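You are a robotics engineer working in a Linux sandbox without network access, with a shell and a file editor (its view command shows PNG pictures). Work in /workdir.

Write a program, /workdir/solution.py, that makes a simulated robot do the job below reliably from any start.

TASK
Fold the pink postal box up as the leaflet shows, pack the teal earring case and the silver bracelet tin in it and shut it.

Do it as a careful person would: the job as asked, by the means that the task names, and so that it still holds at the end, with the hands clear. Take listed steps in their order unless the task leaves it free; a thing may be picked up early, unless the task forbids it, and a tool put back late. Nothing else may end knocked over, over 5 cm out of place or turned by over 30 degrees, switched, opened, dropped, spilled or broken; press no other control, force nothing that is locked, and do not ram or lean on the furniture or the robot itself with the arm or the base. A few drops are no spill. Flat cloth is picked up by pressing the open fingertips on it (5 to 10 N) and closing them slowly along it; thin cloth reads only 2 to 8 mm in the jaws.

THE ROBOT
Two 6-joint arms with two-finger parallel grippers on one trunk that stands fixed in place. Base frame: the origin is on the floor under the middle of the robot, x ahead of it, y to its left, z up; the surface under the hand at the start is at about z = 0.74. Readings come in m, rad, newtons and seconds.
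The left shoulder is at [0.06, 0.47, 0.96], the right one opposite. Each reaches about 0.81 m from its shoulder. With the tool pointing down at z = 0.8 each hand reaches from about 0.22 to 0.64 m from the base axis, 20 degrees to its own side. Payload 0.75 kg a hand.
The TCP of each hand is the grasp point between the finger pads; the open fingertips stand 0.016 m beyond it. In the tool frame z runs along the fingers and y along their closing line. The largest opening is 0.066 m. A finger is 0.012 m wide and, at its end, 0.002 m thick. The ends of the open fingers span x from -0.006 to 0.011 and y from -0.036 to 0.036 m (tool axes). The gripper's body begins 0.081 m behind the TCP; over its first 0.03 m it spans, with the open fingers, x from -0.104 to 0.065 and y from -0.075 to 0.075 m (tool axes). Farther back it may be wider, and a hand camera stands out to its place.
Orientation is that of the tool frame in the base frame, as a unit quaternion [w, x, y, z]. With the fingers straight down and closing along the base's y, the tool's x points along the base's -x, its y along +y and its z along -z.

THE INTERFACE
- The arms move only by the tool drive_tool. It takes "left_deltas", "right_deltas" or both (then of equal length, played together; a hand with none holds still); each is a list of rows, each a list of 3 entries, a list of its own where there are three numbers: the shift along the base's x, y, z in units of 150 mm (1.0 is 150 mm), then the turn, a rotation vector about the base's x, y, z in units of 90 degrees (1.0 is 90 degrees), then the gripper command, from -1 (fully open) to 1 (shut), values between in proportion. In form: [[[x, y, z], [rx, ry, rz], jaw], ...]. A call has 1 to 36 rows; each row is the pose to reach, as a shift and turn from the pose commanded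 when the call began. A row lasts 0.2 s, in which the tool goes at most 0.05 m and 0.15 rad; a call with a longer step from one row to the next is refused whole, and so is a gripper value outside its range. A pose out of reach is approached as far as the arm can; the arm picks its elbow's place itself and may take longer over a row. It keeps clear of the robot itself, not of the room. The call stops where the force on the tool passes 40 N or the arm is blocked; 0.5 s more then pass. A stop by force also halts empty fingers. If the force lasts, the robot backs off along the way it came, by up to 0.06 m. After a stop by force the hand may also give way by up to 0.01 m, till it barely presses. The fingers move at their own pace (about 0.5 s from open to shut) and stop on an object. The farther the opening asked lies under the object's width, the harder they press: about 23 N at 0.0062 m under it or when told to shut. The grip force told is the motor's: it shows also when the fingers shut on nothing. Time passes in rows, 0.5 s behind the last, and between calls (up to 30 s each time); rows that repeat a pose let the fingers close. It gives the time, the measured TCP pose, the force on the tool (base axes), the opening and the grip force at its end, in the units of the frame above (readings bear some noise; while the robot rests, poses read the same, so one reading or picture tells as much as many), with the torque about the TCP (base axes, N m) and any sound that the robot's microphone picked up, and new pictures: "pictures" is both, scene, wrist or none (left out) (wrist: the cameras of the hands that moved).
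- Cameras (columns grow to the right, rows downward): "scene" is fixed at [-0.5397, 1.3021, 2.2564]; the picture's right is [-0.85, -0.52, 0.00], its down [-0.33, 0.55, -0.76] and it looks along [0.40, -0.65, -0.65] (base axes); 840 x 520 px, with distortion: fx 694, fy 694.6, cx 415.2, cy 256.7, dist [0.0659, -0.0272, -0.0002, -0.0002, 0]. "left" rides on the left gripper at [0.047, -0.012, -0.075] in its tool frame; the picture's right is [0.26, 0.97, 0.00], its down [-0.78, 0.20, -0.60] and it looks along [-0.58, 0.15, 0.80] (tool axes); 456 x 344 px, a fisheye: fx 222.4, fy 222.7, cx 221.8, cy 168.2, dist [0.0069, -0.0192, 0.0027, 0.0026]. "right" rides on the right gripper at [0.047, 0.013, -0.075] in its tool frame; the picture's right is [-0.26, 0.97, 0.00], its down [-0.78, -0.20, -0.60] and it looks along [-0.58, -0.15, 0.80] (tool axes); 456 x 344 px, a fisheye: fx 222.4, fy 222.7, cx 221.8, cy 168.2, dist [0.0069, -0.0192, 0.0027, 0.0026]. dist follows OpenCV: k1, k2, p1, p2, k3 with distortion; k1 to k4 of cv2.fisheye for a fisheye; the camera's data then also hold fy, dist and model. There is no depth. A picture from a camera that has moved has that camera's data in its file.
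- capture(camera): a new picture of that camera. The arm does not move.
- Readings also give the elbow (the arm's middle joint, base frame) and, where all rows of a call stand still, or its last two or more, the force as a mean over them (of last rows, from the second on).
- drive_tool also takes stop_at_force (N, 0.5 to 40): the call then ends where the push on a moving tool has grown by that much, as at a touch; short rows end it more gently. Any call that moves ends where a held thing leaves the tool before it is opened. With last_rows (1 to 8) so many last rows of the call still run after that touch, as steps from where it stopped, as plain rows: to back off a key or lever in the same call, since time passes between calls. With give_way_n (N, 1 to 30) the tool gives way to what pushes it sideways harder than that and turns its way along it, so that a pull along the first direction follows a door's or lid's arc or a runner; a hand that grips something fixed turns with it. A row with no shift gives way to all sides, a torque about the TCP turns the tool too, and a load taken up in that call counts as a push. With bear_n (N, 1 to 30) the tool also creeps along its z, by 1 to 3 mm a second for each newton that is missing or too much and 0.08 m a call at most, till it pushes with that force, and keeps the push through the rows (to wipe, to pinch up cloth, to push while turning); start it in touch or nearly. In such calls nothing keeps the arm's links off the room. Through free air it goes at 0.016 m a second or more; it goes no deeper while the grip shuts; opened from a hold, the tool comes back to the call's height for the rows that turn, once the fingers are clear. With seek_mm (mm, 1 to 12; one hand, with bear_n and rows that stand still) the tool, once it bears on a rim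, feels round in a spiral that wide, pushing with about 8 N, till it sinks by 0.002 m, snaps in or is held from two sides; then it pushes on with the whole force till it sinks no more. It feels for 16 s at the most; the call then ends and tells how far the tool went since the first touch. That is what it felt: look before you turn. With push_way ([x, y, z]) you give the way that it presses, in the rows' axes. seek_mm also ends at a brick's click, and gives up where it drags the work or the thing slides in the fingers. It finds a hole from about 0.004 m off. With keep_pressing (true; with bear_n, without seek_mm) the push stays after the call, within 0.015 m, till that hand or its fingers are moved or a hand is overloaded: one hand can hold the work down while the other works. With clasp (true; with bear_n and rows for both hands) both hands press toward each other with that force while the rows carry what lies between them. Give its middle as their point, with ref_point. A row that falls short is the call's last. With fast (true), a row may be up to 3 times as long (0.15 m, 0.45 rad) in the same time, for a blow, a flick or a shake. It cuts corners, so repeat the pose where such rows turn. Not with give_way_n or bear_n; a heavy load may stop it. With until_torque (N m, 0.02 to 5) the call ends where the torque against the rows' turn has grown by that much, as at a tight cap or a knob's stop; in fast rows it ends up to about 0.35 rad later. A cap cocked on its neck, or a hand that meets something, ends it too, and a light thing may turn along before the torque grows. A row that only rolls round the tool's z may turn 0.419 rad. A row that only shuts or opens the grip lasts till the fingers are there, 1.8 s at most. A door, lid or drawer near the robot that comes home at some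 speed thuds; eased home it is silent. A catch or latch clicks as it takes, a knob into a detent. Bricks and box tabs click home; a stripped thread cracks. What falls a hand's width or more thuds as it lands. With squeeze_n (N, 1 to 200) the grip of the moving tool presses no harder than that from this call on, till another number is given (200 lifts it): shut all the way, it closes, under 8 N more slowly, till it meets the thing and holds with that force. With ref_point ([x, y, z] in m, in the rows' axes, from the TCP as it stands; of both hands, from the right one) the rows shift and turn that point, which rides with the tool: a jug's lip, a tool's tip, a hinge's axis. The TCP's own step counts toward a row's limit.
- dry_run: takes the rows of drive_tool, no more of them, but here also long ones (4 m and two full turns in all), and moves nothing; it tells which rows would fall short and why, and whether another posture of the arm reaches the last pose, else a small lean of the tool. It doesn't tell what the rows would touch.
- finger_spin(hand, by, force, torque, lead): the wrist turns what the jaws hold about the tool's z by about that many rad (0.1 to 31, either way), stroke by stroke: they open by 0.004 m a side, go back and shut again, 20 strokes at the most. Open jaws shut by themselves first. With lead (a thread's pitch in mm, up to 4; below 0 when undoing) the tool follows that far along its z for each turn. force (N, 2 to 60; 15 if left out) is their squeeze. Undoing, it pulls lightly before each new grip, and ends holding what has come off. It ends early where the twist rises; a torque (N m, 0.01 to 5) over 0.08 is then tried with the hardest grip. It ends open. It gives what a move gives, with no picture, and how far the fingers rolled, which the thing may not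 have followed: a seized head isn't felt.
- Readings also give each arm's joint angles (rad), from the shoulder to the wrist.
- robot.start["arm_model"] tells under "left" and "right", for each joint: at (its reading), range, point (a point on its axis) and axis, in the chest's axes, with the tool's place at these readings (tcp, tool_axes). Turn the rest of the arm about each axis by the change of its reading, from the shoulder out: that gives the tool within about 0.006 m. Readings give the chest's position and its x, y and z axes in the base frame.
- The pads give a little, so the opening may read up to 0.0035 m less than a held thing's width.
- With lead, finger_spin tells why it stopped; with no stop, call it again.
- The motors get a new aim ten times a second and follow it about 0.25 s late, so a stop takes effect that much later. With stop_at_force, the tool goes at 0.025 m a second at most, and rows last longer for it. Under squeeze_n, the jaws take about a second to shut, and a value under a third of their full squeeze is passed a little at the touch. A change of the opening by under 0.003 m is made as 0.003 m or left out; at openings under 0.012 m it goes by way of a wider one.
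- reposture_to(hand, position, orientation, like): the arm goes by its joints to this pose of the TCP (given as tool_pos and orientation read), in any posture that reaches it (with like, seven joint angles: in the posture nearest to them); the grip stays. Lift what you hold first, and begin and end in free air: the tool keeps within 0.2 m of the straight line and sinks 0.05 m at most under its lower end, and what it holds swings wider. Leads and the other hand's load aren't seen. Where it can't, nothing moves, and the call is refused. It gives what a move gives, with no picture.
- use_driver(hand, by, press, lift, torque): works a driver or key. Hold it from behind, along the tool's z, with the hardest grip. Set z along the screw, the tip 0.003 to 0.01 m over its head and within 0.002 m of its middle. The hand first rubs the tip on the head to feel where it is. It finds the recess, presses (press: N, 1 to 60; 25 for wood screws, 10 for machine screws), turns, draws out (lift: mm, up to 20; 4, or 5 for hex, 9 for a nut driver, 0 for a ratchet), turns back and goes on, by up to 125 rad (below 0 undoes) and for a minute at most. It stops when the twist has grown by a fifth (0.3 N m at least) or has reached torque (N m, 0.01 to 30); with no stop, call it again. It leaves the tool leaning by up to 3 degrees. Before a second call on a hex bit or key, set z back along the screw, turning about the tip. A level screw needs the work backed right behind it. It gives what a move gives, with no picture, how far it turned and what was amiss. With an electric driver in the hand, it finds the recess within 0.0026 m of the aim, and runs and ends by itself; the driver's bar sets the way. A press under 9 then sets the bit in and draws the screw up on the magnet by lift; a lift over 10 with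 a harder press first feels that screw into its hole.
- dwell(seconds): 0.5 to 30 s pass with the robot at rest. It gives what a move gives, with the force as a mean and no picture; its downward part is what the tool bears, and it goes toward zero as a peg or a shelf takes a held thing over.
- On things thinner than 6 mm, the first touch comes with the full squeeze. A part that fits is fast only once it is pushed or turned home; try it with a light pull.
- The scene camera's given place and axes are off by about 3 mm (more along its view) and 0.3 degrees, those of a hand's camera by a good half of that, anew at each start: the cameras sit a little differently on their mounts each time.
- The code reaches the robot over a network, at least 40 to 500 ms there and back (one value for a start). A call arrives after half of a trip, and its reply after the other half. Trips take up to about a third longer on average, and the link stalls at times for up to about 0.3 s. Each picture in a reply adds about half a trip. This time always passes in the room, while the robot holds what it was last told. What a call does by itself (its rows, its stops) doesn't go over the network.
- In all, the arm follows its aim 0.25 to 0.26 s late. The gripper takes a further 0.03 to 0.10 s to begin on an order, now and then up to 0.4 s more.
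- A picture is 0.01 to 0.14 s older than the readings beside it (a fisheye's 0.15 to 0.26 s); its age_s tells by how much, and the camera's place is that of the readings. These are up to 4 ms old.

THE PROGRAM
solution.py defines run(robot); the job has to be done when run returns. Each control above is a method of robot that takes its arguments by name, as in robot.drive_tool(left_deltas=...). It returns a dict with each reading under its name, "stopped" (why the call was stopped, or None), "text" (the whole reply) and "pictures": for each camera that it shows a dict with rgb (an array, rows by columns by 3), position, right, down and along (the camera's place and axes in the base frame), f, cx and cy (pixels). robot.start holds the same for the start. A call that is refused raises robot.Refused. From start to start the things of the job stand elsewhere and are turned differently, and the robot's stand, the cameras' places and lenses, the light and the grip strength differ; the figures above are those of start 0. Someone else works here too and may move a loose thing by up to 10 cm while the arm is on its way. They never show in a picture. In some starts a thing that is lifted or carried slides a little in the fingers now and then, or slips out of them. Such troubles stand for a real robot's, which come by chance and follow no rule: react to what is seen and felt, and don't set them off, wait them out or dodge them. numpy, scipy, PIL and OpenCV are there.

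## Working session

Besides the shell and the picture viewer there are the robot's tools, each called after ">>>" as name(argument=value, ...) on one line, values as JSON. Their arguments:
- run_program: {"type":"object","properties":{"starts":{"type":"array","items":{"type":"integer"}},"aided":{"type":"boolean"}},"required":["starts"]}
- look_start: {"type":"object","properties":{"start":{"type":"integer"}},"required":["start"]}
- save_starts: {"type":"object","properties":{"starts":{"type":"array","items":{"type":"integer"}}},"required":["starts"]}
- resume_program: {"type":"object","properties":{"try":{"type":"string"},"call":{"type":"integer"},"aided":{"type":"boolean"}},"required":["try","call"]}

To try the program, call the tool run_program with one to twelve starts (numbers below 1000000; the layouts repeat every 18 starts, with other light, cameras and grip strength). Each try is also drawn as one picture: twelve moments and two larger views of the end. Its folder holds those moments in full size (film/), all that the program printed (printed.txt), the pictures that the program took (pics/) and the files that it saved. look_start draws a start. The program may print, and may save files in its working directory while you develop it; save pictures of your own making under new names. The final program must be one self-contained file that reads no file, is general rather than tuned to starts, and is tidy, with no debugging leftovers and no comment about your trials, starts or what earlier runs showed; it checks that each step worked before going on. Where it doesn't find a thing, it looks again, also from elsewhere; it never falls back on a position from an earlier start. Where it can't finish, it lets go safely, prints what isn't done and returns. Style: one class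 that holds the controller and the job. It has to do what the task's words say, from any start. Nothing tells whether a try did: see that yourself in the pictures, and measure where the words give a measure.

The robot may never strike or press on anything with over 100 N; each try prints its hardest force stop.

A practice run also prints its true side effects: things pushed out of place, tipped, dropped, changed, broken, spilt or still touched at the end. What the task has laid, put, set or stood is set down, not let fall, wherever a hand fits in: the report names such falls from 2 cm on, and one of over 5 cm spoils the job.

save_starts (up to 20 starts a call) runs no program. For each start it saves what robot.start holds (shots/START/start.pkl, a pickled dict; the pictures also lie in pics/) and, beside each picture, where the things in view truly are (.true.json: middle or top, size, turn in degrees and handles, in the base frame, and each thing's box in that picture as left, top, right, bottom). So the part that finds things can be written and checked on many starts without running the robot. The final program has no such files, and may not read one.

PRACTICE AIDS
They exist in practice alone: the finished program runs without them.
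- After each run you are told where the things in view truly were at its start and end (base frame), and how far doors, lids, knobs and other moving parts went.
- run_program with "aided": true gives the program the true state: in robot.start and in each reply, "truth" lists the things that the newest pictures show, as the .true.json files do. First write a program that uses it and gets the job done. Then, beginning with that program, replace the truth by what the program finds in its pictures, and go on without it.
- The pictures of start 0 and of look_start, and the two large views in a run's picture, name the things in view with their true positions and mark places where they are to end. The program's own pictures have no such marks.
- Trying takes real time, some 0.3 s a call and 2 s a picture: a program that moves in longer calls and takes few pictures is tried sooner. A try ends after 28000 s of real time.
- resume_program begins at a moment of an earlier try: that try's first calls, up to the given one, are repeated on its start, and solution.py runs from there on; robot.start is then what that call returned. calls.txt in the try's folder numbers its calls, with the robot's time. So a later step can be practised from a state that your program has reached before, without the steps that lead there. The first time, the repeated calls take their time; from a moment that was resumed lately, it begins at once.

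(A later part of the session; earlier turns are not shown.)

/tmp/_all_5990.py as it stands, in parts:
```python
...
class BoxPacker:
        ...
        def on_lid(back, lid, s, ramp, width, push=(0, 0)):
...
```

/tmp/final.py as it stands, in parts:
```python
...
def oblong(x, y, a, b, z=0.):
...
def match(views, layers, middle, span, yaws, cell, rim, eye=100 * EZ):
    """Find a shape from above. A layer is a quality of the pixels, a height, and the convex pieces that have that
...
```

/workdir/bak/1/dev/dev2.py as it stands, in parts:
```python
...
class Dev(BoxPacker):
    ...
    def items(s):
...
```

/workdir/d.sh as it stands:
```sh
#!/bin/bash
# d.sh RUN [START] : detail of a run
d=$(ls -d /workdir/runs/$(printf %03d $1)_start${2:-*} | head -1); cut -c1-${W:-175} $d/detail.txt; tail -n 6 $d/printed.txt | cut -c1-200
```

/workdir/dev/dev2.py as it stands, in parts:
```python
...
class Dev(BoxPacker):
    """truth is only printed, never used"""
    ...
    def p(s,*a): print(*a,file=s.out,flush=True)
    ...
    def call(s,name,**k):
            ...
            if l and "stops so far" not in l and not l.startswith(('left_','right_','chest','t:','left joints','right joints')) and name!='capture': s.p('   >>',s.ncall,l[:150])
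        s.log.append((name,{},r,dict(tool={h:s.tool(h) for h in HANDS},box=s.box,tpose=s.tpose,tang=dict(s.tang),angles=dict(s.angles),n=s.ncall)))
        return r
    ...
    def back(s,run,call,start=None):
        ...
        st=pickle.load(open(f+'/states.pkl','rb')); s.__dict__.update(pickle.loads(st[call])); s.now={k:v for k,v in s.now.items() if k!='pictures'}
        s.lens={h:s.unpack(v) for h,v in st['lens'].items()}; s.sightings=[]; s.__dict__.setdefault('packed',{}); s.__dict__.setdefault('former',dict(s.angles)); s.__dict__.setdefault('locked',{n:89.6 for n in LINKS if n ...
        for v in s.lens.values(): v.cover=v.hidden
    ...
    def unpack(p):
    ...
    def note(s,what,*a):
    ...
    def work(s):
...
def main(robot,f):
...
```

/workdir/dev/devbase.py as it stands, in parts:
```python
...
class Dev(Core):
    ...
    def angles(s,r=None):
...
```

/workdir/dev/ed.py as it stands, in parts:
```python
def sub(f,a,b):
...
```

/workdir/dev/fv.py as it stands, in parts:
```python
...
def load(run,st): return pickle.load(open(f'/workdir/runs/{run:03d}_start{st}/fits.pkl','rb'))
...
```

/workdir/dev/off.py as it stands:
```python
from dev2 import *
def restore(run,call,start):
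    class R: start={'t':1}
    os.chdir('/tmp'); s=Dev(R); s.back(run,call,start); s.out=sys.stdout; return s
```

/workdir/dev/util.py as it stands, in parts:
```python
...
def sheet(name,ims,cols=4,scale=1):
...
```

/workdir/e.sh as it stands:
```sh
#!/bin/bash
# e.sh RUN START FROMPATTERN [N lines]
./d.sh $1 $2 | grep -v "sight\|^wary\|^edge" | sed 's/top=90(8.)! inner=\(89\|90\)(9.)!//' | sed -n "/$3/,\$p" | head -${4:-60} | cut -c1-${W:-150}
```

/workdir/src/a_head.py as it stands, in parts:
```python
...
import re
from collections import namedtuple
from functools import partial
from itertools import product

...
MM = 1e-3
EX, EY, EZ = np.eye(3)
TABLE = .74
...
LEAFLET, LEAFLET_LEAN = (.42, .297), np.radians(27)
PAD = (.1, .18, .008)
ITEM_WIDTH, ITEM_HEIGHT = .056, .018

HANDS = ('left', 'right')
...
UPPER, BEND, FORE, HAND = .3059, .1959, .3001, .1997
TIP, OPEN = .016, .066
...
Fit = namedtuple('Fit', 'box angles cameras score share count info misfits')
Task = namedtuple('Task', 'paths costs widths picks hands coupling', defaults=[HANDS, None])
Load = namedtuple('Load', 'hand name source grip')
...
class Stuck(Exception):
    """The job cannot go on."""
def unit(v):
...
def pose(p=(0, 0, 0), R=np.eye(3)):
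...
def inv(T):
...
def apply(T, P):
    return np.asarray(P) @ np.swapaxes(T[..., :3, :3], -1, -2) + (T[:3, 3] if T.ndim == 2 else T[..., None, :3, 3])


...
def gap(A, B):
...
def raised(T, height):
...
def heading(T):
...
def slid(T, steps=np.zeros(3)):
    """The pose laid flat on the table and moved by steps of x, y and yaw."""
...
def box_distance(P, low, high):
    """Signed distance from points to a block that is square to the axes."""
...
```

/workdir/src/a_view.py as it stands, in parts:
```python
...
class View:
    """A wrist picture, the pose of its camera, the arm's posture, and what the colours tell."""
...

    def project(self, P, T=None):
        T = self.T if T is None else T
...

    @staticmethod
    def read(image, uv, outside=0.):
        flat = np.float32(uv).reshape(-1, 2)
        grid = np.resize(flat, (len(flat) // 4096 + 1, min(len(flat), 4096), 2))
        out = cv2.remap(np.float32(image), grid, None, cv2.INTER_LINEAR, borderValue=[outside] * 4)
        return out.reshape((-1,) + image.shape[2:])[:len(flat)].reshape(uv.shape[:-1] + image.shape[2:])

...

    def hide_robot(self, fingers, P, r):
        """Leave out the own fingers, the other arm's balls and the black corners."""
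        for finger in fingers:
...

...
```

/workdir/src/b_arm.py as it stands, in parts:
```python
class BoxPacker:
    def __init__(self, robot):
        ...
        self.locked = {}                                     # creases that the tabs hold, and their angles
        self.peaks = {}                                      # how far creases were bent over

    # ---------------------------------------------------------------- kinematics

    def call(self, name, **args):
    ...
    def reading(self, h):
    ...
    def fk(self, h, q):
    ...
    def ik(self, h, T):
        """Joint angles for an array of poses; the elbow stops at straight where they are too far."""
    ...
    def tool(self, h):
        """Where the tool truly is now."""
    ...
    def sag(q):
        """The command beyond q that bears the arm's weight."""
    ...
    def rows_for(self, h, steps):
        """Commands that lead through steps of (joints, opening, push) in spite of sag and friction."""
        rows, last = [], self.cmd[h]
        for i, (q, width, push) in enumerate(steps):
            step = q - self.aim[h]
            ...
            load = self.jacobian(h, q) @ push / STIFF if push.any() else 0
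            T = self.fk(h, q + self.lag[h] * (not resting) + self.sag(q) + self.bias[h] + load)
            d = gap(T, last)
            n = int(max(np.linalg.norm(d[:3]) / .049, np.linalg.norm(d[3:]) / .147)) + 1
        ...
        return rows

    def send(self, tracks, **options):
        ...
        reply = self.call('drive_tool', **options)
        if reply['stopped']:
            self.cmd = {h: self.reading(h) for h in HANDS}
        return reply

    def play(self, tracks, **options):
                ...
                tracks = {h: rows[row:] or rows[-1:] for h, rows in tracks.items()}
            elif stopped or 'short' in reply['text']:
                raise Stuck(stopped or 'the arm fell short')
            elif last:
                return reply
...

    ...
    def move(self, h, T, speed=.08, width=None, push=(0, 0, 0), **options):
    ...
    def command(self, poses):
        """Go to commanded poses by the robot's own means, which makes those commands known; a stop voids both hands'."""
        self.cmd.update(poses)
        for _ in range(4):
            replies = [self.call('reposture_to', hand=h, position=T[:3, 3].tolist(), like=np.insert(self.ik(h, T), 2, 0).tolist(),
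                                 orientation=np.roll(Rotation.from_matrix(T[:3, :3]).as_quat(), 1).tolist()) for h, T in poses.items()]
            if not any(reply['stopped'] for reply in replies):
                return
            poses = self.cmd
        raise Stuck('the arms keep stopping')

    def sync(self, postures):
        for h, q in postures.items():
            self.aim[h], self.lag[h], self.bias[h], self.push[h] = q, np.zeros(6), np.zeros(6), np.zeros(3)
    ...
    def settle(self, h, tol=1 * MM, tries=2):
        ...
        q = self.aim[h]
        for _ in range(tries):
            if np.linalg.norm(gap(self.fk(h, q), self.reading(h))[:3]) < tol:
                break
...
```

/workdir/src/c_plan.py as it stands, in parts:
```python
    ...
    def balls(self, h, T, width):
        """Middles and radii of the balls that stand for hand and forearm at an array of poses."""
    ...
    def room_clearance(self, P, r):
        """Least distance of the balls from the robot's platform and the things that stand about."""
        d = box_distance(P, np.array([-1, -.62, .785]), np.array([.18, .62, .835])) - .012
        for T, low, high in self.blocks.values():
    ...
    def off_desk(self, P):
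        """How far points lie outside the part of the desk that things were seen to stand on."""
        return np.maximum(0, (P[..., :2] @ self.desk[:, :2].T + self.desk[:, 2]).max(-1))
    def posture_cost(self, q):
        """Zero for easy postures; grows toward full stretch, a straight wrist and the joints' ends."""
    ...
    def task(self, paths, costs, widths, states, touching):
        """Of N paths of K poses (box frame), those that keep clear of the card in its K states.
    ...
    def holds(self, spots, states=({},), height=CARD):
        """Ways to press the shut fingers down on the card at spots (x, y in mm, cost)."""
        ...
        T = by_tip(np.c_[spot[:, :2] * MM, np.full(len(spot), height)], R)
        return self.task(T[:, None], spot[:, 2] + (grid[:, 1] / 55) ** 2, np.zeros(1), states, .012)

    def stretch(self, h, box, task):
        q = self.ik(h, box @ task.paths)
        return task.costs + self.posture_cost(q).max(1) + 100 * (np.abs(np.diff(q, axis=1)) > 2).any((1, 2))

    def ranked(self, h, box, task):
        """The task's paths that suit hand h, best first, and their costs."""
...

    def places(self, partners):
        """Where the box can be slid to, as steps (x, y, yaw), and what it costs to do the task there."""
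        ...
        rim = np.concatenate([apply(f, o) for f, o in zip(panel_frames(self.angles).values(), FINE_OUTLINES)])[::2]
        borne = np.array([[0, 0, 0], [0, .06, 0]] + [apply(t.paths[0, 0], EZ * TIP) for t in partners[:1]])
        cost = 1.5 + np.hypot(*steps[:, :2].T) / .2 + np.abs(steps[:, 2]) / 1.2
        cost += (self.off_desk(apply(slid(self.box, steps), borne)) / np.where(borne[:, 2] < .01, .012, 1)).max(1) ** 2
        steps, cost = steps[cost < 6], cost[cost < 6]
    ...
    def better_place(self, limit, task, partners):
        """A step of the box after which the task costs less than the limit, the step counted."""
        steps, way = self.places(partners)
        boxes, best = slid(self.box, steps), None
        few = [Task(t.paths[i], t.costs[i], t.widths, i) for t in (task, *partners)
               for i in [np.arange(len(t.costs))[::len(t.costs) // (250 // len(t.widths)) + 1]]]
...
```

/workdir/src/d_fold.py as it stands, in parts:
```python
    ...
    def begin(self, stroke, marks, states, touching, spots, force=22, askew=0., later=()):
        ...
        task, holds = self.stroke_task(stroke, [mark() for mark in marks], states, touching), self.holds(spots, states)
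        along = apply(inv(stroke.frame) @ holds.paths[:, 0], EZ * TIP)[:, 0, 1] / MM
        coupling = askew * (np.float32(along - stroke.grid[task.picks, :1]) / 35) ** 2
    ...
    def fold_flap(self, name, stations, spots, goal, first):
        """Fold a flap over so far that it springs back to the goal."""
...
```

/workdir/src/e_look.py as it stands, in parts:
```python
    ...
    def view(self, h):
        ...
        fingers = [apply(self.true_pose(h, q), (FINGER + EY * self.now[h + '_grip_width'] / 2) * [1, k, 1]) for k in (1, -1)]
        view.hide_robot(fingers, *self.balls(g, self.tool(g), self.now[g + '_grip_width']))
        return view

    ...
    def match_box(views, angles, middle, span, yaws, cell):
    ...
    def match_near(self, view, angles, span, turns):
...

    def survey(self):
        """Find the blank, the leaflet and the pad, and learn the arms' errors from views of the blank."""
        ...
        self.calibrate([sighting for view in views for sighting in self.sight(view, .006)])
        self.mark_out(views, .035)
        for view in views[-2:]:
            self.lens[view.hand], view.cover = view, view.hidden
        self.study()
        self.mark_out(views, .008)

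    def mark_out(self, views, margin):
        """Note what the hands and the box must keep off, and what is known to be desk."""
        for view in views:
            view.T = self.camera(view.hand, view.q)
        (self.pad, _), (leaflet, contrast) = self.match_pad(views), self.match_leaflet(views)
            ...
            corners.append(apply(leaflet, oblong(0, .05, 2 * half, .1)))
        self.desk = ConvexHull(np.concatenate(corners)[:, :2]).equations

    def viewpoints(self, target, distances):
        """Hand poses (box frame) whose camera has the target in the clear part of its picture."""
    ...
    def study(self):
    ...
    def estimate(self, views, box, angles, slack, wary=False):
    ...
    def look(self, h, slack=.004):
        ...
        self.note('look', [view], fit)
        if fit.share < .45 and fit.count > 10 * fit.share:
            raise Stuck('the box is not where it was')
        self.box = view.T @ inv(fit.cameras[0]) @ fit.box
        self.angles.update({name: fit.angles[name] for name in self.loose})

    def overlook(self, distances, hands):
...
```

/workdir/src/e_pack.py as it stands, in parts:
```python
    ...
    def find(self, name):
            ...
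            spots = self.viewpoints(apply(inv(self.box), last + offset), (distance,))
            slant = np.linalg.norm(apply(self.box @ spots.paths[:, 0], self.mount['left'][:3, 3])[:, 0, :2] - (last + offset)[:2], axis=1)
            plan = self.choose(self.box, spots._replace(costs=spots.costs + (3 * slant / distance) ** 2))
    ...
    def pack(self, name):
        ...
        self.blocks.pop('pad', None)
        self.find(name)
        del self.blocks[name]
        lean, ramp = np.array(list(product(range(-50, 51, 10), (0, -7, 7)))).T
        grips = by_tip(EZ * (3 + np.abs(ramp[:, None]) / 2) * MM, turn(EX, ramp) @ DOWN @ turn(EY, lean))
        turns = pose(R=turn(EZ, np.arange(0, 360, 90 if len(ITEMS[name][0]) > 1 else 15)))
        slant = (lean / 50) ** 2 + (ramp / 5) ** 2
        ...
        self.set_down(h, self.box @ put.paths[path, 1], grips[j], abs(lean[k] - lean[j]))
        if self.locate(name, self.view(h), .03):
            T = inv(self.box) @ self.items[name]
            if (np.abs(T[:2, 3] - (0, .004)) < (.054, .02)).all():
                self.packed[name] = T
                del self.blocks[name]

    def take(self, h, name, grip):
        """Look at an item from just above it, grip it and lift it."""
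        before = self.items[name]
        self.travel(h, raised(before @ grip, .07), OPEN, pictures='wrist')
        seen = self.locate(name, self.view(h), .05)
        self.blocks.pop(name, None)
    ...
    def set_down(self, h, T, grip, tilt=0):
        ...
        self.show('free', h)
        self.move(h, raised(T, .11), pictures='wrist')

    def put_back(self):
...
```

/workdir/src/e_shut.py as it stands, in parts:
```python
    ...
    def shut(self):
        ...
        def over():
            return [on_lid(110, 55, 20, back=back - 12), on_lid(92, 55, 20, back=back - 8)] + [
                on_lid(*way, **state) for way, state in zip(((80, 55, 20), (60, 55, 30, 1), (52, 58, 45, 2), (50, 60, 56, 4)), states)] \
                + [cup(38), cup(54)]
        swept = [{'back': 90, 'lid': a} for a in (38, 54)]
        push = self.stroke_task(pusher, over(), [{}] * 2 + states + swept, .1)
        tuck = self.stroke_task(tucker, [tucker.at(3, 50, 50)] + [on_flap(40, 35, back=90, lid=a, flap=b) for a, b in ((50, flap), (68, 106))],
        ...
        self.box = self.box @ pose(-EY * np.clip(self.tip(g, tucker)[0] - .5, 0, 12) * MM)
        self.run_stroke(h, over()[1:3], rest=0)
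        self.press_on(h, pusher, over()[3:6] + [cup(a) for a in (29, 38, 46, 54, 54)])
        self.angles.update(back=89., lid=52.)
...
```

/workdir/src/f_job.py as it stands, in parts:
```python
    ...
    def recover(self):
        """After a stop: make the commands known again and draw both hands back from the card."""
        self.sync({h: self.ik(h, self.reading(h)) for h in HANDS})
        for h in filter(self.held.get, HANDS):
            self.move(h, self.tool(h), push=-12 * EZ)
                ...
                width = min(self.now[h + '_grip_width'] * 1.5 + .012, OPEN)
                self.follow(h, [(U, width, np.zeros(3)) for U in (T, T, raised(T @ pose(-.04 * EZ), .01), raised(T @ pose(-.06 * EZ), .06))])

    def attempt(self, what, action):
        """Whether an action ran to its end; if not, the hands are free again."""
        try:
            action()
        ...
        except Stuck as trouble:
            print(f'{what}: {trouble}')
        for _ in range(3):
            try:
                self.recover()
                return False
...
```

```bash
cd /workdir; cat > /tmp/x.py <<'EOF'
from ed import sub
# constants
sub('a_head.py',"PAD = (.1, .18, .008)\n","DESK, PAD = (.8, 1.2), (.1, .18, .008)\nPLATFORM = np.array([-1, -.62, .785]), np.array([.18, .62, .835])       # the robot's, that the arms stand on\n")
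sub('a_head.py',"'paths costs widths picks hands coupling', defaults=[HANDS, None])","'paths costs widths picks hands coupling presses', defaults=[HANDS, None, False])")
sub('c_plan.py',"box_distance(P, np.array([-1, -.62, .785]), np.array([.18, .62, .835])) - .012","box_distance(P, *PLATFORM) - .012")
sub('c_plan.py',"outside the part of the desk that things were seen to stand on.","outside the desk, as far as that is known.")
sub('c_plan.py',"np.zeros(1), states, .012)\n","np.zeros(1), states, .012)._replace(presses=True)\n")
sub('c_plan.py',"""        q = self.ik(h, box @ task.paths)
        return task.costs + self.posture_cost(q).max(1) + 100 * (np.abs(np.diff(q, axis=1)) > 2).any((1, 2))
""","""        \"\"\"What each path asks of the arm; pressing beside the desk costs extra, and so do poses that went wrong.\"\"\"
        T = box @ task.paths
        q = self.ik(h, T)
        cost = task.costs + self.posture_cost(q).max(1) + 100 * (np.abs(np.diff(q, axis=1)) > 2).any((1, 2))
        if task.presses:
            cost += (self.off_desk(T[:, -1, :3] @ (0, 0, TIP, 1)) / .008) ** 2
        for U in self.mishaps[h]:
            cost += 2.5 * np.exp(-(((task.paths - U) * [1.6, 1.6, 1.6, 5]) ** 2).sum((2, 3)).min(1))
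        return cost
""")
sub('c_plan.py',"def places(self, partners):","def places(self):")
sub('c_plan.py',"""        borne = np.array([[0, 0, 0], [0, .06, 0]] + [apply(t.paths[0, 0], EZ * TIP) for t in partners[:1]])
""","")
sub('c_plan.py',"""(self.off_desk(apply(slid(self.box, steps), borne)) / np.where(borne[:, 2] < .01, .012, 1)).max(1) ** 2""",
 """(self.off_desk(apply(slid(self.box, steps), oblong(0, .02, .12, .14))).max(1) / .012) ** 2""")
sub('c_plan.py',"self.places(partners)","self.places()")
sub('c_plan.py',"few = [Task(t.paths[i], t.costs[i], t.widths, i) for t","few = [t._replace(paths=t.paths[i], costs=t.costs[i]) for t")
sub('b_arm.py',"""        self.peaks = {}                                      # how far creases were bent over
""","""        self.peaks = {}                                      # how far creases were bent over
        self.mishaps = {h: [] for h in HANDS}                # poses (box frame) in which the step in hand went wrong
""")
# limits, short rows, commands
sub('b_arm.py',"""            T = self.fk(h, q + self.lag[h] * (not resting) + self.sag(q) + self.bias[h] + load)
""","""            T = self.fk(h, np.clip(q + self.lag[h] * (not resting) + self.sag(q) + self.bias[h] + load, *(self.limits + [.02, -.02]).T))
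""")
# masks
sub('e_look.py',"""        view.hide_robot(fingers, *self.balls(g, self.tool(g), self.now[g + '_grip_width']))
""","""        balls = list(zip(*self.balls(g, self.tool(g), self.now[g + '_grip_width'])))
        balls += [((PLATFORM[1][0] - x, y, np.mean(PLATFORM, 0)[2]), .025) for x in (.025, .06, .1) for y in np.arange(-.6, .61, .025)]
        if self.load:
            balls.append((apply(self.tool(self.load.hand) @ inv(self.load.grip), EZ * ITEM_HEIGHT / 2), .032))
        view.hide_robot(fingers, *map(np.array, zip(*balls)))
""")
sub('a_view.py',"the own fingers, the other arm's balls and the black corners.","the own fingers, the balls that stand for the rest of the robot, and the black corners.")
# look
sub('e_look.py',"""        if fit.share < .45 and fit.count > 10 * fit.share:
            raise Stuck('the box is not where it was')
        self.box = view.T @ inv(fit.cameras[0]) @ fit.box
        self.angles.update({name: fit.angles[name] for name in self.loose})
""","""        if fit.share < .55:
            other = self.estimate([view], self.match_near(view, self.angles, .13, 40), self.angles, .01)
            self.note('other', round(other.share, 2), round(other.score - fit.score), gap(other.box, self.box)[:2].round(3))
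            if other.share > fit.share + .15 and other.score > fit.score + 25 and np.linalg.norm(gap(other.box, self.box)) > .015 \\
                    or fit.share < .25 and fit.count > 40 * fit.share and len(self.mishaps[h]) < 2:
                raise Stuck('the box is not where it was')
        if fit.share > .3:
            self.box = view.T @ inv(fit.cameras[0]) @ fit.box
            self.angles.update({name: fit.angles[name] for name in self.loose})
""")
# desk
sub('a_view.py',"""    def project(self, P, T=None):""","""    def edginess(self):
        slope = sum(k * np.hypot(*np.gradient(cv2.GaussianBlur(a, (0, 0), 1))) for a, k in ((self.light, 8), (self.blue, 25)))
        return np.tanh(slope) * (self.cover == 0)

    def project(self, P, T=None):""")
sub('e_look.py',"""    def survey(self):""","""    @staticmethod
    def match_desk(views):
        rim = [piece for k in (-.5, .5) for piece in (oblong(k * DESK[0], 0, .008, DESK[1]), oblong(0, k * DESK[1], DESK[0], .008))]
        return match(views, [(View.edginess, TABLE, rim)], (.6, 0), (.25, .45), np.radians(np.arange(-60, 61)), .007, .025)

    def survey(self):""")
sub('e_look.py',"""        self.mark_out(views, .035)
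        for view in views[-2:]:
            self.lens[view.hand], view.cover = view, view.hidden
        self.study()
        self.mark_out(views, .008)
""","""        self.mark_out(views, .035)
        self.study()
        known = self.mark_out(views, .008)
        desk, contrast = self.match_desk(views + [view for view, *_ in self.sightings.pop()[1]])
        self.note('desk', desk[:2, 3].round(3), np.degrees(heading(desk)).round(), round(contrast, 2))
        if contrast > .05 and (np.abs(apply(inv(desk), known))[:, :2] < np.divide(DESK, 2) + .015).all():
            self.desk = ConvexHull(np.r_[known, apply(desk, oblong(0, 0, *np.subtract(DESK, .05)))][:, :2]).equations
        for view in views[-2:]:
            self.lens[view.hand], view.cover = view, view.hidden
""")
sub('e_look.py',"""Note what the hands and the box must keep off, and what is known to be desk.""","""Note what the hands and the box must keep off. Returns points that must be on the desk.""")
sub('e_look.py',"""        self.desk = ConvexHull(np.concatenate(corners)[:, :2]).equations
""","""        self.desk = ConvexHull(np.concatenate(corners)[:, :2]).equations
        return np.concatenate(corners)
""")
# pusher's approach
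sub('e_shut.py',"""            return [on_lid(110, 55, 20, back=back - 12), on_lid(92, 55, 20, back=back - 8)] + [
""","""            under = on_lid(110, 55, 20, back=back - 12)
            return [(under[0] @ pose(-.06 * EZ), *under[1:]), under, on_lid(92, 55, 20, back=back - 8)] + [
""")
sub('e_shut.py',"over(), [{}] * 2 + states","over(), [{}] * 3 + states")
sub('e_shut.py',"over()[1:3], rest=0)","over()[1:4], rest=0)")
sub('e_shut.py',"over()[3:6] + [cup","over()[4:7] + [cup")
# mishaps
sub('f_job.py',"""            print(f'{what}: {trouble}')
        for _""","""            print(f'{what}: {trouble}')
        for h in HANDS:
            self.mishaps[h].append(inv(self.box) @ self.tool(h))
        for _""")
sub('f_job.py',"""        for _ in range(tries):
            if done():""","""        self.mishaps = {h: [] for h in HANDS}
        for _ in range(tries):
            if done():""")
sub('../dev/dev2.py',"s.__dict__.setdefault('packed',{});","s.__dict__.setdefault('packed',{}); s.__dict__.setdefault('mishaps',{h:[] for h in HANDS});")
sub('../dev/dev2.py',"s.log.append((name,{},r,dict(tool=","s.log.append((name,{},{k:v for k,v in r.items() if k not in('pictures','truth')},dict(cmd=dict(s.cmd),tool=")
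EOF
PYTHONPATH=dev python3 /tmp/x.py; cat > solution.py <<'EOF'
import sys; sys.path.insert(0,'/workdir/dev')
from dev2 import *
def job(s):
    def go(d,n=1):
        r=s.robot.drive_tool(right_deltas=[[[d[0]*(i+1)/n/.15,0,d[1]*(i+1)/n/.15],[0,0,0],-1] for i in range(n)])
        s.p(d,r['right_tool_pos'],[l[:200] for l in r['text'].split('\n') if 'short' in l or 'stop' in l])
    go((0,0)); go((.4,0),10); go((0,0)); go((.045,0)); go((.045,0)); go((-.045,0)); go((-.045,0)); go((-.045,0))
def run(robot): main(robot,job)
EOF
cd dev; python3 -c "from dev2 import *"
```

```text
Traceback (most recent call last):
  File "/tmp/x.py", line 109, in <module>
    sub('../dev/dev2.py',"s.__dict__.setdefault('packed',{});","s.__dict__.setdefault('packed',{}); s.__dict__.setdefault('mishaps',{h:[] for h in HANDS});")
    ~~~^^^^^^^^^^^^^^^^^^^^^^^^^^^^^^^^^^^^^^^^^^^^^^^^^^^^^^^^^^^^^^^^^^^^^^^^^^^^^^^^^^^^^^^^^^^^^^^^^^^^^^^^^^^^^^^^^^^^^^^^^^^^^^^^^^^^^^^^^^^^^^^^^^^^^^
  File "/workdir/dev/ed.py", line 3, in sub
    s=open(f).read(); assert s.count(a)==1,(f,a,s.count(a)); open(f,'w').write(s.replace(a,b))
      ~~~~^^^
FileNotFoundError: [Errno 2] No such file or directory: '../dev/dev2.py'
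```

```bash
cd /workdir; cat dev/ed.py; cat > /tmp/x.py <<'EOF'
from ed import sub
sub('/workdir/dev/dev2.py',"s.__dict__.setdefault('packed',{});","s.__dict__.setdefault('packed',{}); s.__dict__.setdefault('mishaps',{h:[] for h in HANDS});")
sub('/workdir/dev/dev2.py',"s.log.append((name,{},r,dict(tool=","s.log.append((name,{},{k:v for k,v in r.items() if k not in('pictures','truth')},dict(cmd=dict(s.cmd),tool=")
EOF
PYTHONPATH=dev python3 /tmp/x.py; cd dev; python3 -c "from dev2 import *"
```

```text
def sub(f,a,b):
    f=f if '/' in f else '/workdir/src/'+f
    s=open(f).read(); assert s.count(a)==1,(f,a,s.count(a)); open(f,'w').write(s.replace(a,b))
```

>>> run_program(starts=[0])

```text
start 0: the program ran to its end; ended at 9 s after 8 calls; force stops 0; side effects: none; picture: runs/086_start0/film.png
truly, at the start (base frame, m): pink postal box middle [0.348, 0.068, 0.741], turned 156.0 degrees; teal earring case middle [0.464, -0.348, 0.757], turned 91.0 degrees; pink postal box inside top [0.347, 0.067, 0.743], turned 156.0 degrees; silver bracelet tin middle [0.374, -0.34, 0.757], turned 85.0 degrees; pink postal box back wall middle [0.311, -0.014, 0.741], turned to -0.0 degrees (shut 90.0, open 0.0); pink postal box front wall middle [0.385, 0.151, 0.741], turned to -0.0 degrees (shut 90.0, open 0.0); pink postal box left side middle [0.453, 0.021, 0.741], turned to -0.0 degrees (shut 90.0, open 0.0); pink postal box right side middle [0.243, 0.116, 0.741], turned to -0.0 degrees (shut 90.0, open 0.0); pink postal box wall top middle [0.399, 0.181, 0.741], turned to -0.0 degrees (shut 90.0, open 0.0); pink postal box left back ear middle [0.417, -0.059, 0.741], turned to 0.0 degrees (shut 90.0, open 0.0); pink postal box right back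 ear middle [0.207, 0.036, 0.741], turned to 0.0 degrees (shut 90.0, open 0.0); pink postal box left front ear middle [0.489, 0.101, 0.741], turned to -0.0 degrees (shut 90.0, open 0.0); pink postal box right front ear middle [0.279, 0.196, 0.741], turned to -0.0 degrees (shut 90.0, open 0.0); pink postal box inner wall middle [0.412, 0.21, 0.741], turned to -0.0 degrees (shut 90.0, open 0.0); pink postal box lid middle [0.275, -0.092, 0.741], turned to -0.0 degrees (shut 90.0, open 0.0); grey order pad middle [0.419, -0.344, 0.744], turned 85.0 degrees
truly, at the end (base frame, m): pink postal box middle [0.348, 0.068, 0.741], turned 156.0 degrees; teal earring case middle [0.464, -0.348, 0.757], turned 91.0 degrees; pink postal box inside top [0.347, 0.067, 0.743], turned 156.0 degrees; silver bracelet tin middle [0.374, -0.34, 0.757], turned 85.0 degrees; pink postal box back wall middle [0.311, -0.014, 0.741], turned to -0.0 degrees (shut 90.0, open 0.0); pink postal box front wall middle [0.385, 0.151, 0.741], turned to -0.0 degrees (shut 90.0, open 0.0); pink postal box left side middle [0.453, 0.021, 0.741], turned to -0.0 degrees (shut 90.0, open 0.0); pink postal box right side middle [0.243, 0.116, 0.741], turned to -0.0 degrees (shut 90.0, open 0.0); pink postal box wall top middle [0.399, 0.181, 0.741], turned to -0.0 degrees (shut 90.0, open 0.0); pink postal box left back ear middle [0.417, -0.059, 0.741], turned to 0.0 degrees (shut 90.0, open 0.0); pink postal box right back ear middle [0.207, 0.036, 0.741], turned to 0.0 degrees (shut 90.0, open 0.0); pink postal box left front ear middle [0.489, 0.101, 0.741], turned to -0.0 degrees (shut 90.0, open 0.0); pink postal box right front ear middle [0.279, 0.196, 0.741], turned to -0.0 degrees (shut 90.0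, open 0.0); pink postal box inner wall middle [0.412, 0.21, 0.741], turned to -0.0 degrees (shut 90.0, open 0.0); pink postal box lid middle [0.275, -0.092, 0.741], turned to -0.0 degrees (shut 90.0, open 0.0); grey order pad middle [0.419, -0.344, 0.744], turned 85.0 degrees
truly, parts that move: pink postal box back wall turns from 90 (shut) to 0 (open) degrees: -0 at the start, -0 to -0 on the way, -0 at the end; pink postal box front wall turns from 90 (shut) to 0 (open) degrees: -0 at the start, -0 to -0 on the way, -0 at the end; pink postal box left side turns from 90 (shut) to 0 (open) degrees: -0 at the start, -0 to -0 on the way, -0 at the end; pink postal box right side turns from 90 (shut) to 0 (open) degrees: -0 at the start, -0 to -0 on the way, -0 at the end; pink postal box wall top turns from 90 (shut) to 0 (open) degrees: -0 at the start, -0 to -0 on the way, -0 at the end; pink postal box left back ear turns from 90 (shut) to 0 (open) degrees: 0 at the start, 0 to 0 on the way, 0 at the end; pink postal box right back ear turns from 90 (shut) to 0 (open) degrees: 0 at the start, 0 to 0 on the way, 0 at the end; pink postal box left front ear turns from 90 (shut) to 0 (open) degrees: -0 at the start, -0 to -0 on the way, -0 at the end
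```

```bash
cd /workdir; ./d.sh 86
```

```text
(0, 0) [0.4028, -0.3615, 1.0401] []
(0.4, 0) [0.5822, -0.3587, 1.0359] ['right hand out of reach, approached as far as the arm can: row 5 (row 5: the arm is stretched; short by 0.022 m and 0.0 rad)']
(0, 0) [0.5826, -0.3588, 1.0346] []
(0.045, 0) [0.5822, -0.3589, 1.0346] ['right hand out of reach, approached as far as the arm can: row 1 (row 1: the arm is stretched; short by 0.044 m and 0.0 rad)']
(0.045, 0) [0.5823, -0.359, 1.0347] ['right hand out of reach, approached as far as the arm can: row 1 (row 1: the arm is stretched; short by 0.046 m and 0.0 rad)']
(-0.045, 0) [0.542, -0.3653, 1.0293] []
(-0.045, 0) [0.4973, -0.3639, 1.0334] []
(-0.045, 0) [0.451, -0.3639, 1.0355] []
```

```bash
cd /workdir; cat > /tmp/x.py <<'EOF'
from ed import sub
sub('a_head.py',"from collections import namedtuple\n","from collections import namedtuple\nfrom contextlib import suppress\n")
sub('b_arm.py',"""        rows, last = [], self.cmd[h]
""","""        rows, last, (low, high) = [], self.cmd[h], (self.limits + [.02, -.02]).T
        low[2] = BEND + .3
""")
sub('b_arm.py',"+ load, *(self.limits + [.02, -.02]).T))","+ load, low, high))")
sub('b_arm.py',"""        if reply['stopped']:
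            self.cmd = {h: self.reading(h) for h in HANDS}
        return reply
""","""        short = re.search(r'row (\\d+):.*short by', reply['text'])
        if reply['stopped']:
            self.cmd = {h: self.reading(h) for h in HANDS}
        elif short:
            self.cmd.update({h: rows[int(short[1]) - 1][0] for h, rows in tracks.items()})
            raise Stuck('the arm fell short')
        return reply
""")
sub('b_arm.py',"""            elif stopped or 'short' in reply['text']:
                raise Stuck(stopped or 'the arm fell short')
""","""            elif stopped:
                raise Stuck(stopped)
""")
sub('b_arm.py',"""        self.cmd.update(poses)
        for _ in range(4):
            replies = [self.call('reposture_to', hand=h, position=T[:3, 3].tolist(), like=np.insert(self.ik(h, T), 2, 0).tolist(),
                                 orientation=np.roll(Rotation.from_matrix(T[:3, :3]).as_quat(), 1).tolist()) for h, T in poses.items()]
            if not any(reply['stopped'] for reply in replies):
                return
            poses = self.cmd
        raise""","""        for _ in range(4):
            for h, T in poses.items():
                if self.call('reposture_to', hand=h, position=T[:3, 3].tolist(), like=np.insert(self.ik(h, T), 2, 0).tolist(),
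                             orientation=np.roll(Rotation.from_matrix(T[:3, :3]).as_quat(), 1).tolist())['stopped']:
                    self.cmd = {h: self.reading(h) for h in HANDS}
                    break
                self.cmd[h] = T
            else:
                return
        raise""")
sub('b_arm.py',"Go to commanded poses by the robot's own means, which makes those commands known; a stop voids both hands'.","Go to both hands' commanded poses by the robot's own means, which makes them known; a stop voids both.")
sub('f_job.py',"""make the commands known again and draw both hands back from the card.\"\"\"
        self.sync({h: self.ik(h, self.reading(h)) for h in HANDS})
""","""draw both hands back from the card and from each other, and make their commands known again.\"\"\"
        with suppress(Stuck):
            self.sync({h: self.ik(h, self.reading(h)) for h in HANDS})
""")
sub('f_job.py',"""raised(T @ pose(-.06 * EZ), .06))])
""","""raised(T @ pose(-.06 * EZ), .06))])
            else:
                self.move(h, pose(.03 * unit((self.shoulder[h] - T[:3, 3]) * [1, 1, 0])) @ T)
        self.sync(dict(self.aim))
""")
# pack: an item that is found in the box is packed
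sub('e_pack.py',"""        self.find(name)
        del self.blocks[name]
""","""        self.find(name)
        if self.stowed(name):
            return
        del self.blocks[name]
""")
sub('e_pack.py',"""        if self.locate(name, self.view(h), .03):
            T = inv(self.box) @ self.items[name]
            if (np.abs(T[:2, 3] - (0, .004)) < (.054, .02)).all():
                self.packed[name] = T
                del self.blocks[name]
""","""        if self.locate(name, self.view(h), .03):
            self.stowed(name)

    def stowed(self, name):
        \"\"\"Count an item as packed if it was seen to lie on the box's floor, clear of the wings' way.\"\"\"
        T = inv(self.box) @ self.items[name]
        if (np.abs(T[:2, 3] - (0, .004)) < (.054, .03)).all():
            self.packed[name] = T
            del self.blocks[name]
        return name in self.packed
""")
EOF
PYTHONPATH=dev python3 /tmp/x.py; cd dev; cat > q.py <<'EOF'
from off import *
for d in sorted(glob.glob('/workdir/runs/0[7-9]*')):
    if not os.path.exists(d+'/fits.pkl'): continue
    L=[f for f in pickle.load(open(d+'/fits.pkl','rb')) if f['what']=='locate']
    if L: print(d[14:],' '.join(f"{f['name'][-3:]}{f['n']}:{f['contrast']:.2f}"+('?' if not f['truth'] else 'X' if np.linalg.norm(f['T'][:2,3]-f['truth']['centre'][:2])>.012 else '') for f in L))
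EOF
python3 q.py
```

```text
071_start4 ase466:0.69 tin466:0.57 ase469:0.63 ase481:0.41 ase486:0.72 tin486:0.54 ase488:0.76 ase501:0.76 ase506:0.73 tin506:0.54 ase508:0.69 ase522:0.59 ase527:0.73 tin527:0.53 ase529:0.70 ase540:0.61 ase546:0.73 tin546:0.52 ase548:0.70 ase559:0.51
084_start4 ase466:0.68 tin466:0.58 ase469:0.64 ase481:0.71 tin486:0.54 tin488:0.55 tin501:0.79
085_start21 ase411:0.66 tin411:0.58 ase414:0.70 ase439:0.69 tin439:0.56 ase441:0.69 ase455:0.63 tin460:0.60 tin462:0.68 tin476:0.49
085_start31 ase477:0.63 tin477:0.65 ase491:0.53 ase503:0.34X ase508:0.65 tin508:0.41 ase520:0.71 ase529:0.65 tin529:0.47 ase531:0.72 ase543:0.70 tin550:0.69 tin552:0.73 tin566:0.61
```

```bash
cd /workdir/dev; cat > q.py <<'EOF'
from off import *
import util
ims=[]
for run,st,n in ((85,31,503),(85,31,508),(85,21,476),(85,31,566)):
    for f in pickle.load(open(f'/workdir/runs/{run:03d}_start{st}/fits.pkl','rb')):
        if f['what']=='locate' and f['n']==n:
            v=Dev.unpack(f['views'][0]); im=v.pic['rgb'].copy(); im[v.hidden>0]//=2
            for P,c in ((f['T'][:3,3],(255,0,0)),(np.array(f['truth']['centre'])+[0,0,.009],(0,255,0))): cv2.circle(im,tuple(np.int32(v.project(np.r_[P[:2],.761])).tolist()),3,c,-1)
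            print(n,f['name'],f['T'][:3,3],f['truth']); ims.append(im)
util.sheet('viz',ims,cols=3)
EOF
python3 q.py | cut -c1-250; cd ..; ./e.sh 85 31 "== packing the earring" 34
```

```text
503 earring case [0.4021 0.0479 0.74  ] {'name': 'teal earring case', 'centre': [0.422, 0.022, 0.752], 'size': [0.054, 0.054, 0.018], 'yaw': 131.0, 'tilt': 0, 'foot_top_z': [0.743, 0.761]}
508 earring case [0.4225 0.0207 0.74  ] {'name': 'teal earring case', 'centre': [0.422, 0.022, 0.752], 'size': [0.054, 0.054, 0.018], 'yaw': 131.0, 'tilt': 0, 'foot_top_z': [0.743, 0.761]}
508 bracelet tin [ 0.58 -0.11  0.74] {'name': 'silver bracelet tin', 'centre': [0.581, -0.108, 0.757], 'size': [0.056, 0.056, 0.018], 'yaw': 65.0, 'tilt': 0, 'foot_top_z': [0.748, 0.766]}
476 bracelet tin [0.339  0.0165 0.74  ] {'name': 'silver bracelet tin', 'centre': [0.344, 0.016, 0.752], 'size': [0.056, 0.056, 0.018], 'yaw': 13.0, 'tilt': 0, 'foot_top_z': [0.743, 0.761]}
566 bracelet tin [ 0.4657 -0.0635  0.74  ] {'name': 'silver bracelet tin', 'centre': [0.464, -0.065, 0.752], 'size': [0.056, 0.056, 0.018], 'yaw': 145.0, 'tilt': 0, 'foot_top_z': [0.743, 0.761]}
== packing the earring case #475 t=1382 real=880
  locate #477 case 0.63 at 0.660,-0.146 err -3,-0,1
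  locate #477  tin 0.65 at 0.578,-0.108 err -3,-0,25
slide #477 left 0.1 by 0.12,-0.06,-72
  look #480 l sh 0.86 n 86 err 1,-0,0,-0.3 
  inspect #489  sh 0.83 n 632 err -0,1,0,-0.2  lid=3(-0) flap=55(58)
plan right 0.9 at 0.45,-0.00,133
pack #489 right -50 -40 -7 1.0451464181668064
  locate #491 case 0.53 at 0.663,-0.147 err 0,-1,1
  look #497 r sh 0.95 n 156 err -0,-2,1,0.1 
  locate #503 case 0.34 at 0.402,0.048 err -20,26,-3
  inspect #507  sh 0.83 n 683 err 0,1,0,-0.1  lid=3(-0) flap=55(58)
== packing the earring case #507 t=1475 real=919
  locate #508 case 0.65 at 0.423,0.021 err 1,-1,1
  locate #508  tin 0.41 at 0.580,-0.110 err -1,-2,25
slide #508 left 1.4 by -0.00,-0.03,-36
  look #510 l sh 0.87 n 71 err -1,1,-0,-0.3 
  inspect #519  sh 0.82 n 456 err -3,1,0,0.1  lid=3(-0) flap=55(58)
plan right 0.0 at 0.46,-0.04,98
pack #519 right -20 -20 0 3.446921370261337
  locate #520 case 0.71 at 0.449,-0.001 err 0,-2,0
RECOVER 520 None []
  inspect #527  sh 0.82 n 762 err -2,2,0,-0.1  lid=3(-0)
== packing the earring case #527 t=1532 real=943
  locate #529 case 0.65 at 0.447,0.001 err -2,0,0
  locate #529  tin 0.47 at 0.578,-0.109 err -3,-1,25
plan right 0.0 at 0.45,-0.03,97
pack #529 right 20 20 0 1.0992740277769437
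  locate #531 case 0.72 at 0.447,-0.001 err -2,-2,0
  look #537 r sh 0.80 n 205 err -2,1,1,0.3 
  locate #543 case 0.70 at 0.451,0.005 err -2,-1,0
  inspect #548  sh 0.82 n 573 err -3,1,0,-0.4  lid=3(-0)
== packing the bracelet tin #548 t=1585 real=965
  locate #550  tin 0.69 at 0.579,-0.109 err -3,-1,25
```

View /workdir/pics/viz.png

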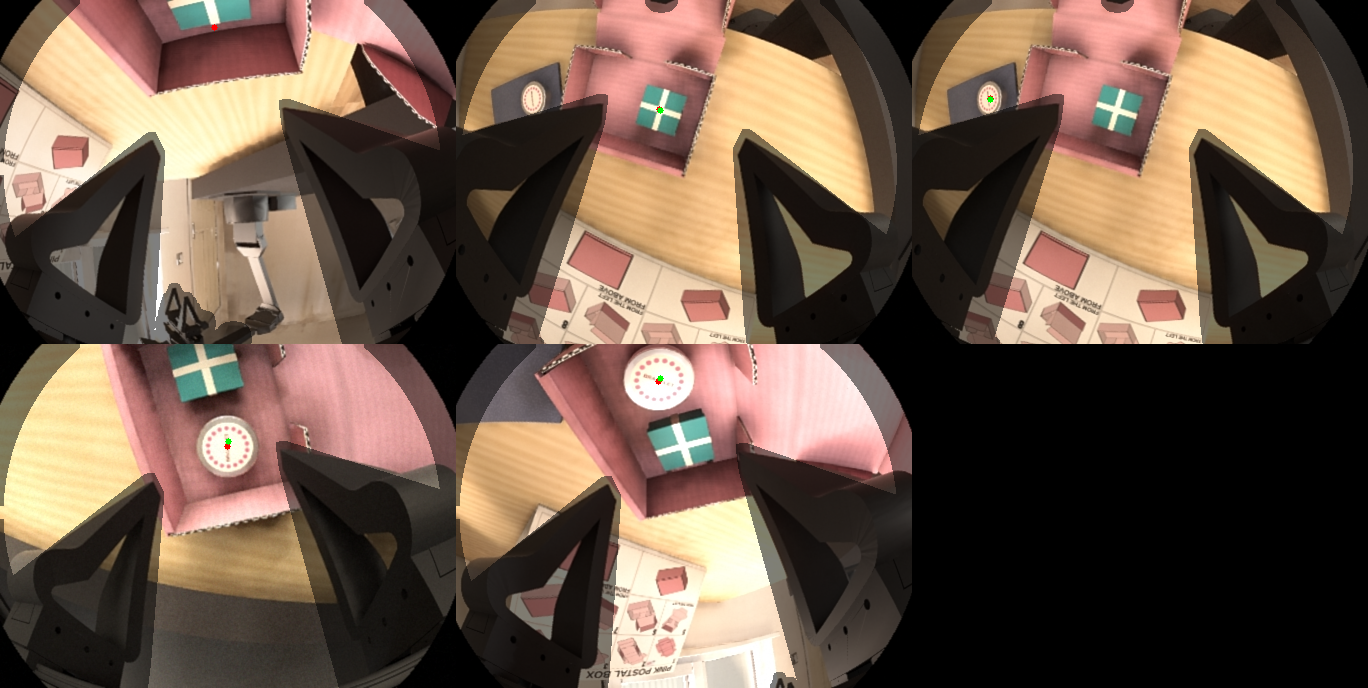

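```bash
cd /workdir; cat > /tmp/x.py <<'EOF'
from ed import sub
sub('e_pack.py',"""        if self.locate(name, self.view(h), .03):
            self.stowed(name)
""","""        self.find(name)
        self.stowed(name)
""")
sub('e_pack.py',"        self.move(h, raised(T, .11), pictures='wrist')\n","        self.move(h, raised(T, .11))\n")
EOF
PYTHONPATH=dev python3 /tmp/x.py; cat > solution.py <<'EOF'
import sys; sys.path.insert(0,'/workdir/dev')
from dev2 import *
def job(s):
    s.quiet=True; s.work()
def run(robot): main(robot,job)
EOF
cd dev; cat > q.py <<'EOF'
from off import *
import resource
s=restore(85,45,31)
s.now['pictures']={h:s.lens[h].pic for h in HANDS}
v=s.view('left'); print(v.hidden.mean())
V=[Dev.unpack(p) for p in pickle.load(open('/tmp/survey_31.pkl','rb'))]
desk,c=s.match_desk(V); print(desk[:2,3],c)
class Done(Exception): pass
def stop(*a,**k): raise Done
s.hold=s.slide=lambda *a:(print('ACT',a[0]),stop())
for k in (0,1):
    t=time.time()
    try: s.fold_flap('side+',(-40,-20,0,20,40),[(-x,y,0) for x in (5,30,55) for y in (-40,-20,0,20,40)],89,153)
    except Done: print(time.time()-t,resource.getrusage(0).ru_maxrss/1e3)
    s.desk=ConvexHull(apply(desk,oblong(0,0,.75,1.15))[:,:2]).equations
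EOF
python3 q.py; python3 -m pyflakes /tmp/_all_*.py 2>&1 | head -3; rm /tmp/_all_*.py
```

```text
0.4349818951448388
[0.537 0.28 ] 0.13678777
ACT [-0.04 -0.    0.  ]
5.465622186660767 1130.02
plan right 8.8 at 0.31,0.14,230
  stroke 40,17,45,-1 hold -32,-44 z 0.2,-0.1,-1.0
ACT left
3.758983612060547 1131.276
python3.13: No module named pyflakes
```

```bash
cd /workdir/dev; cat > q.py <<'EOF'
from off import *
import resource
m=lambda t: print(t,resource.getrusage(0).ru_maxrss/1e3)
m('start'); s=restore(85,45,31); m('restored')
h=s.holds([(-x,y,0) for x in (5,30,55) for y in (-40,-20,0,20,40)],[{'side+':a} for a in (0,45,90,120,153)]); m('holds'); print(len(h.paths))
s.places(); m('places')
s.ranked('left',s.box,h); m('ranked')
V=[Dev.unpack(p) for p in pickle.load(open('/tmp/survey_31.pkl','rb'))]; m('views')
desk,c=s.match_desk(V); m('desk')
s.match_box(V[:8], s.angles, (.45, 0), (.3, .55), np.radians(np.arange(0, 360, 5)), .008); m('box')
class Done(Exception): pass
def stop(*a,**k): raise Done
s.hold=s.slide=lambda *a:(print('ACT',a[0]),stop())
try: s.fold_flap('side+',(-40,-20,0,20,40),[(-x,y,0) for x in (5,30,55) for y in (-40,-20,0,20,40)],89,153)
except Done: m('flap')
EOF
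python3 q.py
```

```text
start 93.2
restored 114.044
holds 168.292
5966
places 168.292
ranked 168.292
views 271.208
desk 288.084
box 288.884
ACT [-0.04 -0.    0.  ]
flap 1125.672
```

```bash
cd /workdir; cat > /tmp/x.py <<'EOF'
from ed import sub
sub('a_head.py',"(T[:3, 3] if T.ndim == 2 else T[..., None, :3, 3])","(T[..., :3, 3] if np.ndim(P) == 1 else T[..., None, :3, 3])")
sub('d_fold.py',"EZ * TIP)[:, 0, 1] / MM","EZ * TIP)[:, 1] / MM")
sub('e_pack.py',"self.mount['left'][:3, 3])[:, 0, :2]","self.mount['left'][:3, 3])[:, :2]")
sub('c_plan.py',"self.off_desk(T[:, -1, :3] @ (0, 0, TIP, 1))","self.off_desk(apply(T[:, -1], EZ * TIP))")
EOF
PYTHONPATH=dev python3 /tmp/x.py; grep -n "apply(" src/*.py | grep -v "^src/a_" | cut -c1-170 | grep -i "paths\|slid"; cd dev; python3 q.py | tail -3
```

```text
src/c_plan.py:93:        cost += (self.off_desk(apply(slid(self.box, steps), oblong(0, .02, .12, .14))).max(1) / .012) ** 2
src/c_plan.py:97:            clear = self.room_clearance(apply(slid(self.box, steps * share), rim), 0) > (.015 if share == 1 else least)
src/d_fold.py:18:        along = apply(inv(stroke.frame) @ holds.paths[:, 0], EZ * TIP)[:, 1] / MM
src/e_pack.py:28:            slant = np.linalg.norm(apply(self.box @ spots.paths[:, 0], self.mount['left'][:3, 3])[:, :2] - (last + offset)[:2], axis=1)
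box 288.712
ACT [-0.04 -0.    0.  ]
flap 328.328
```

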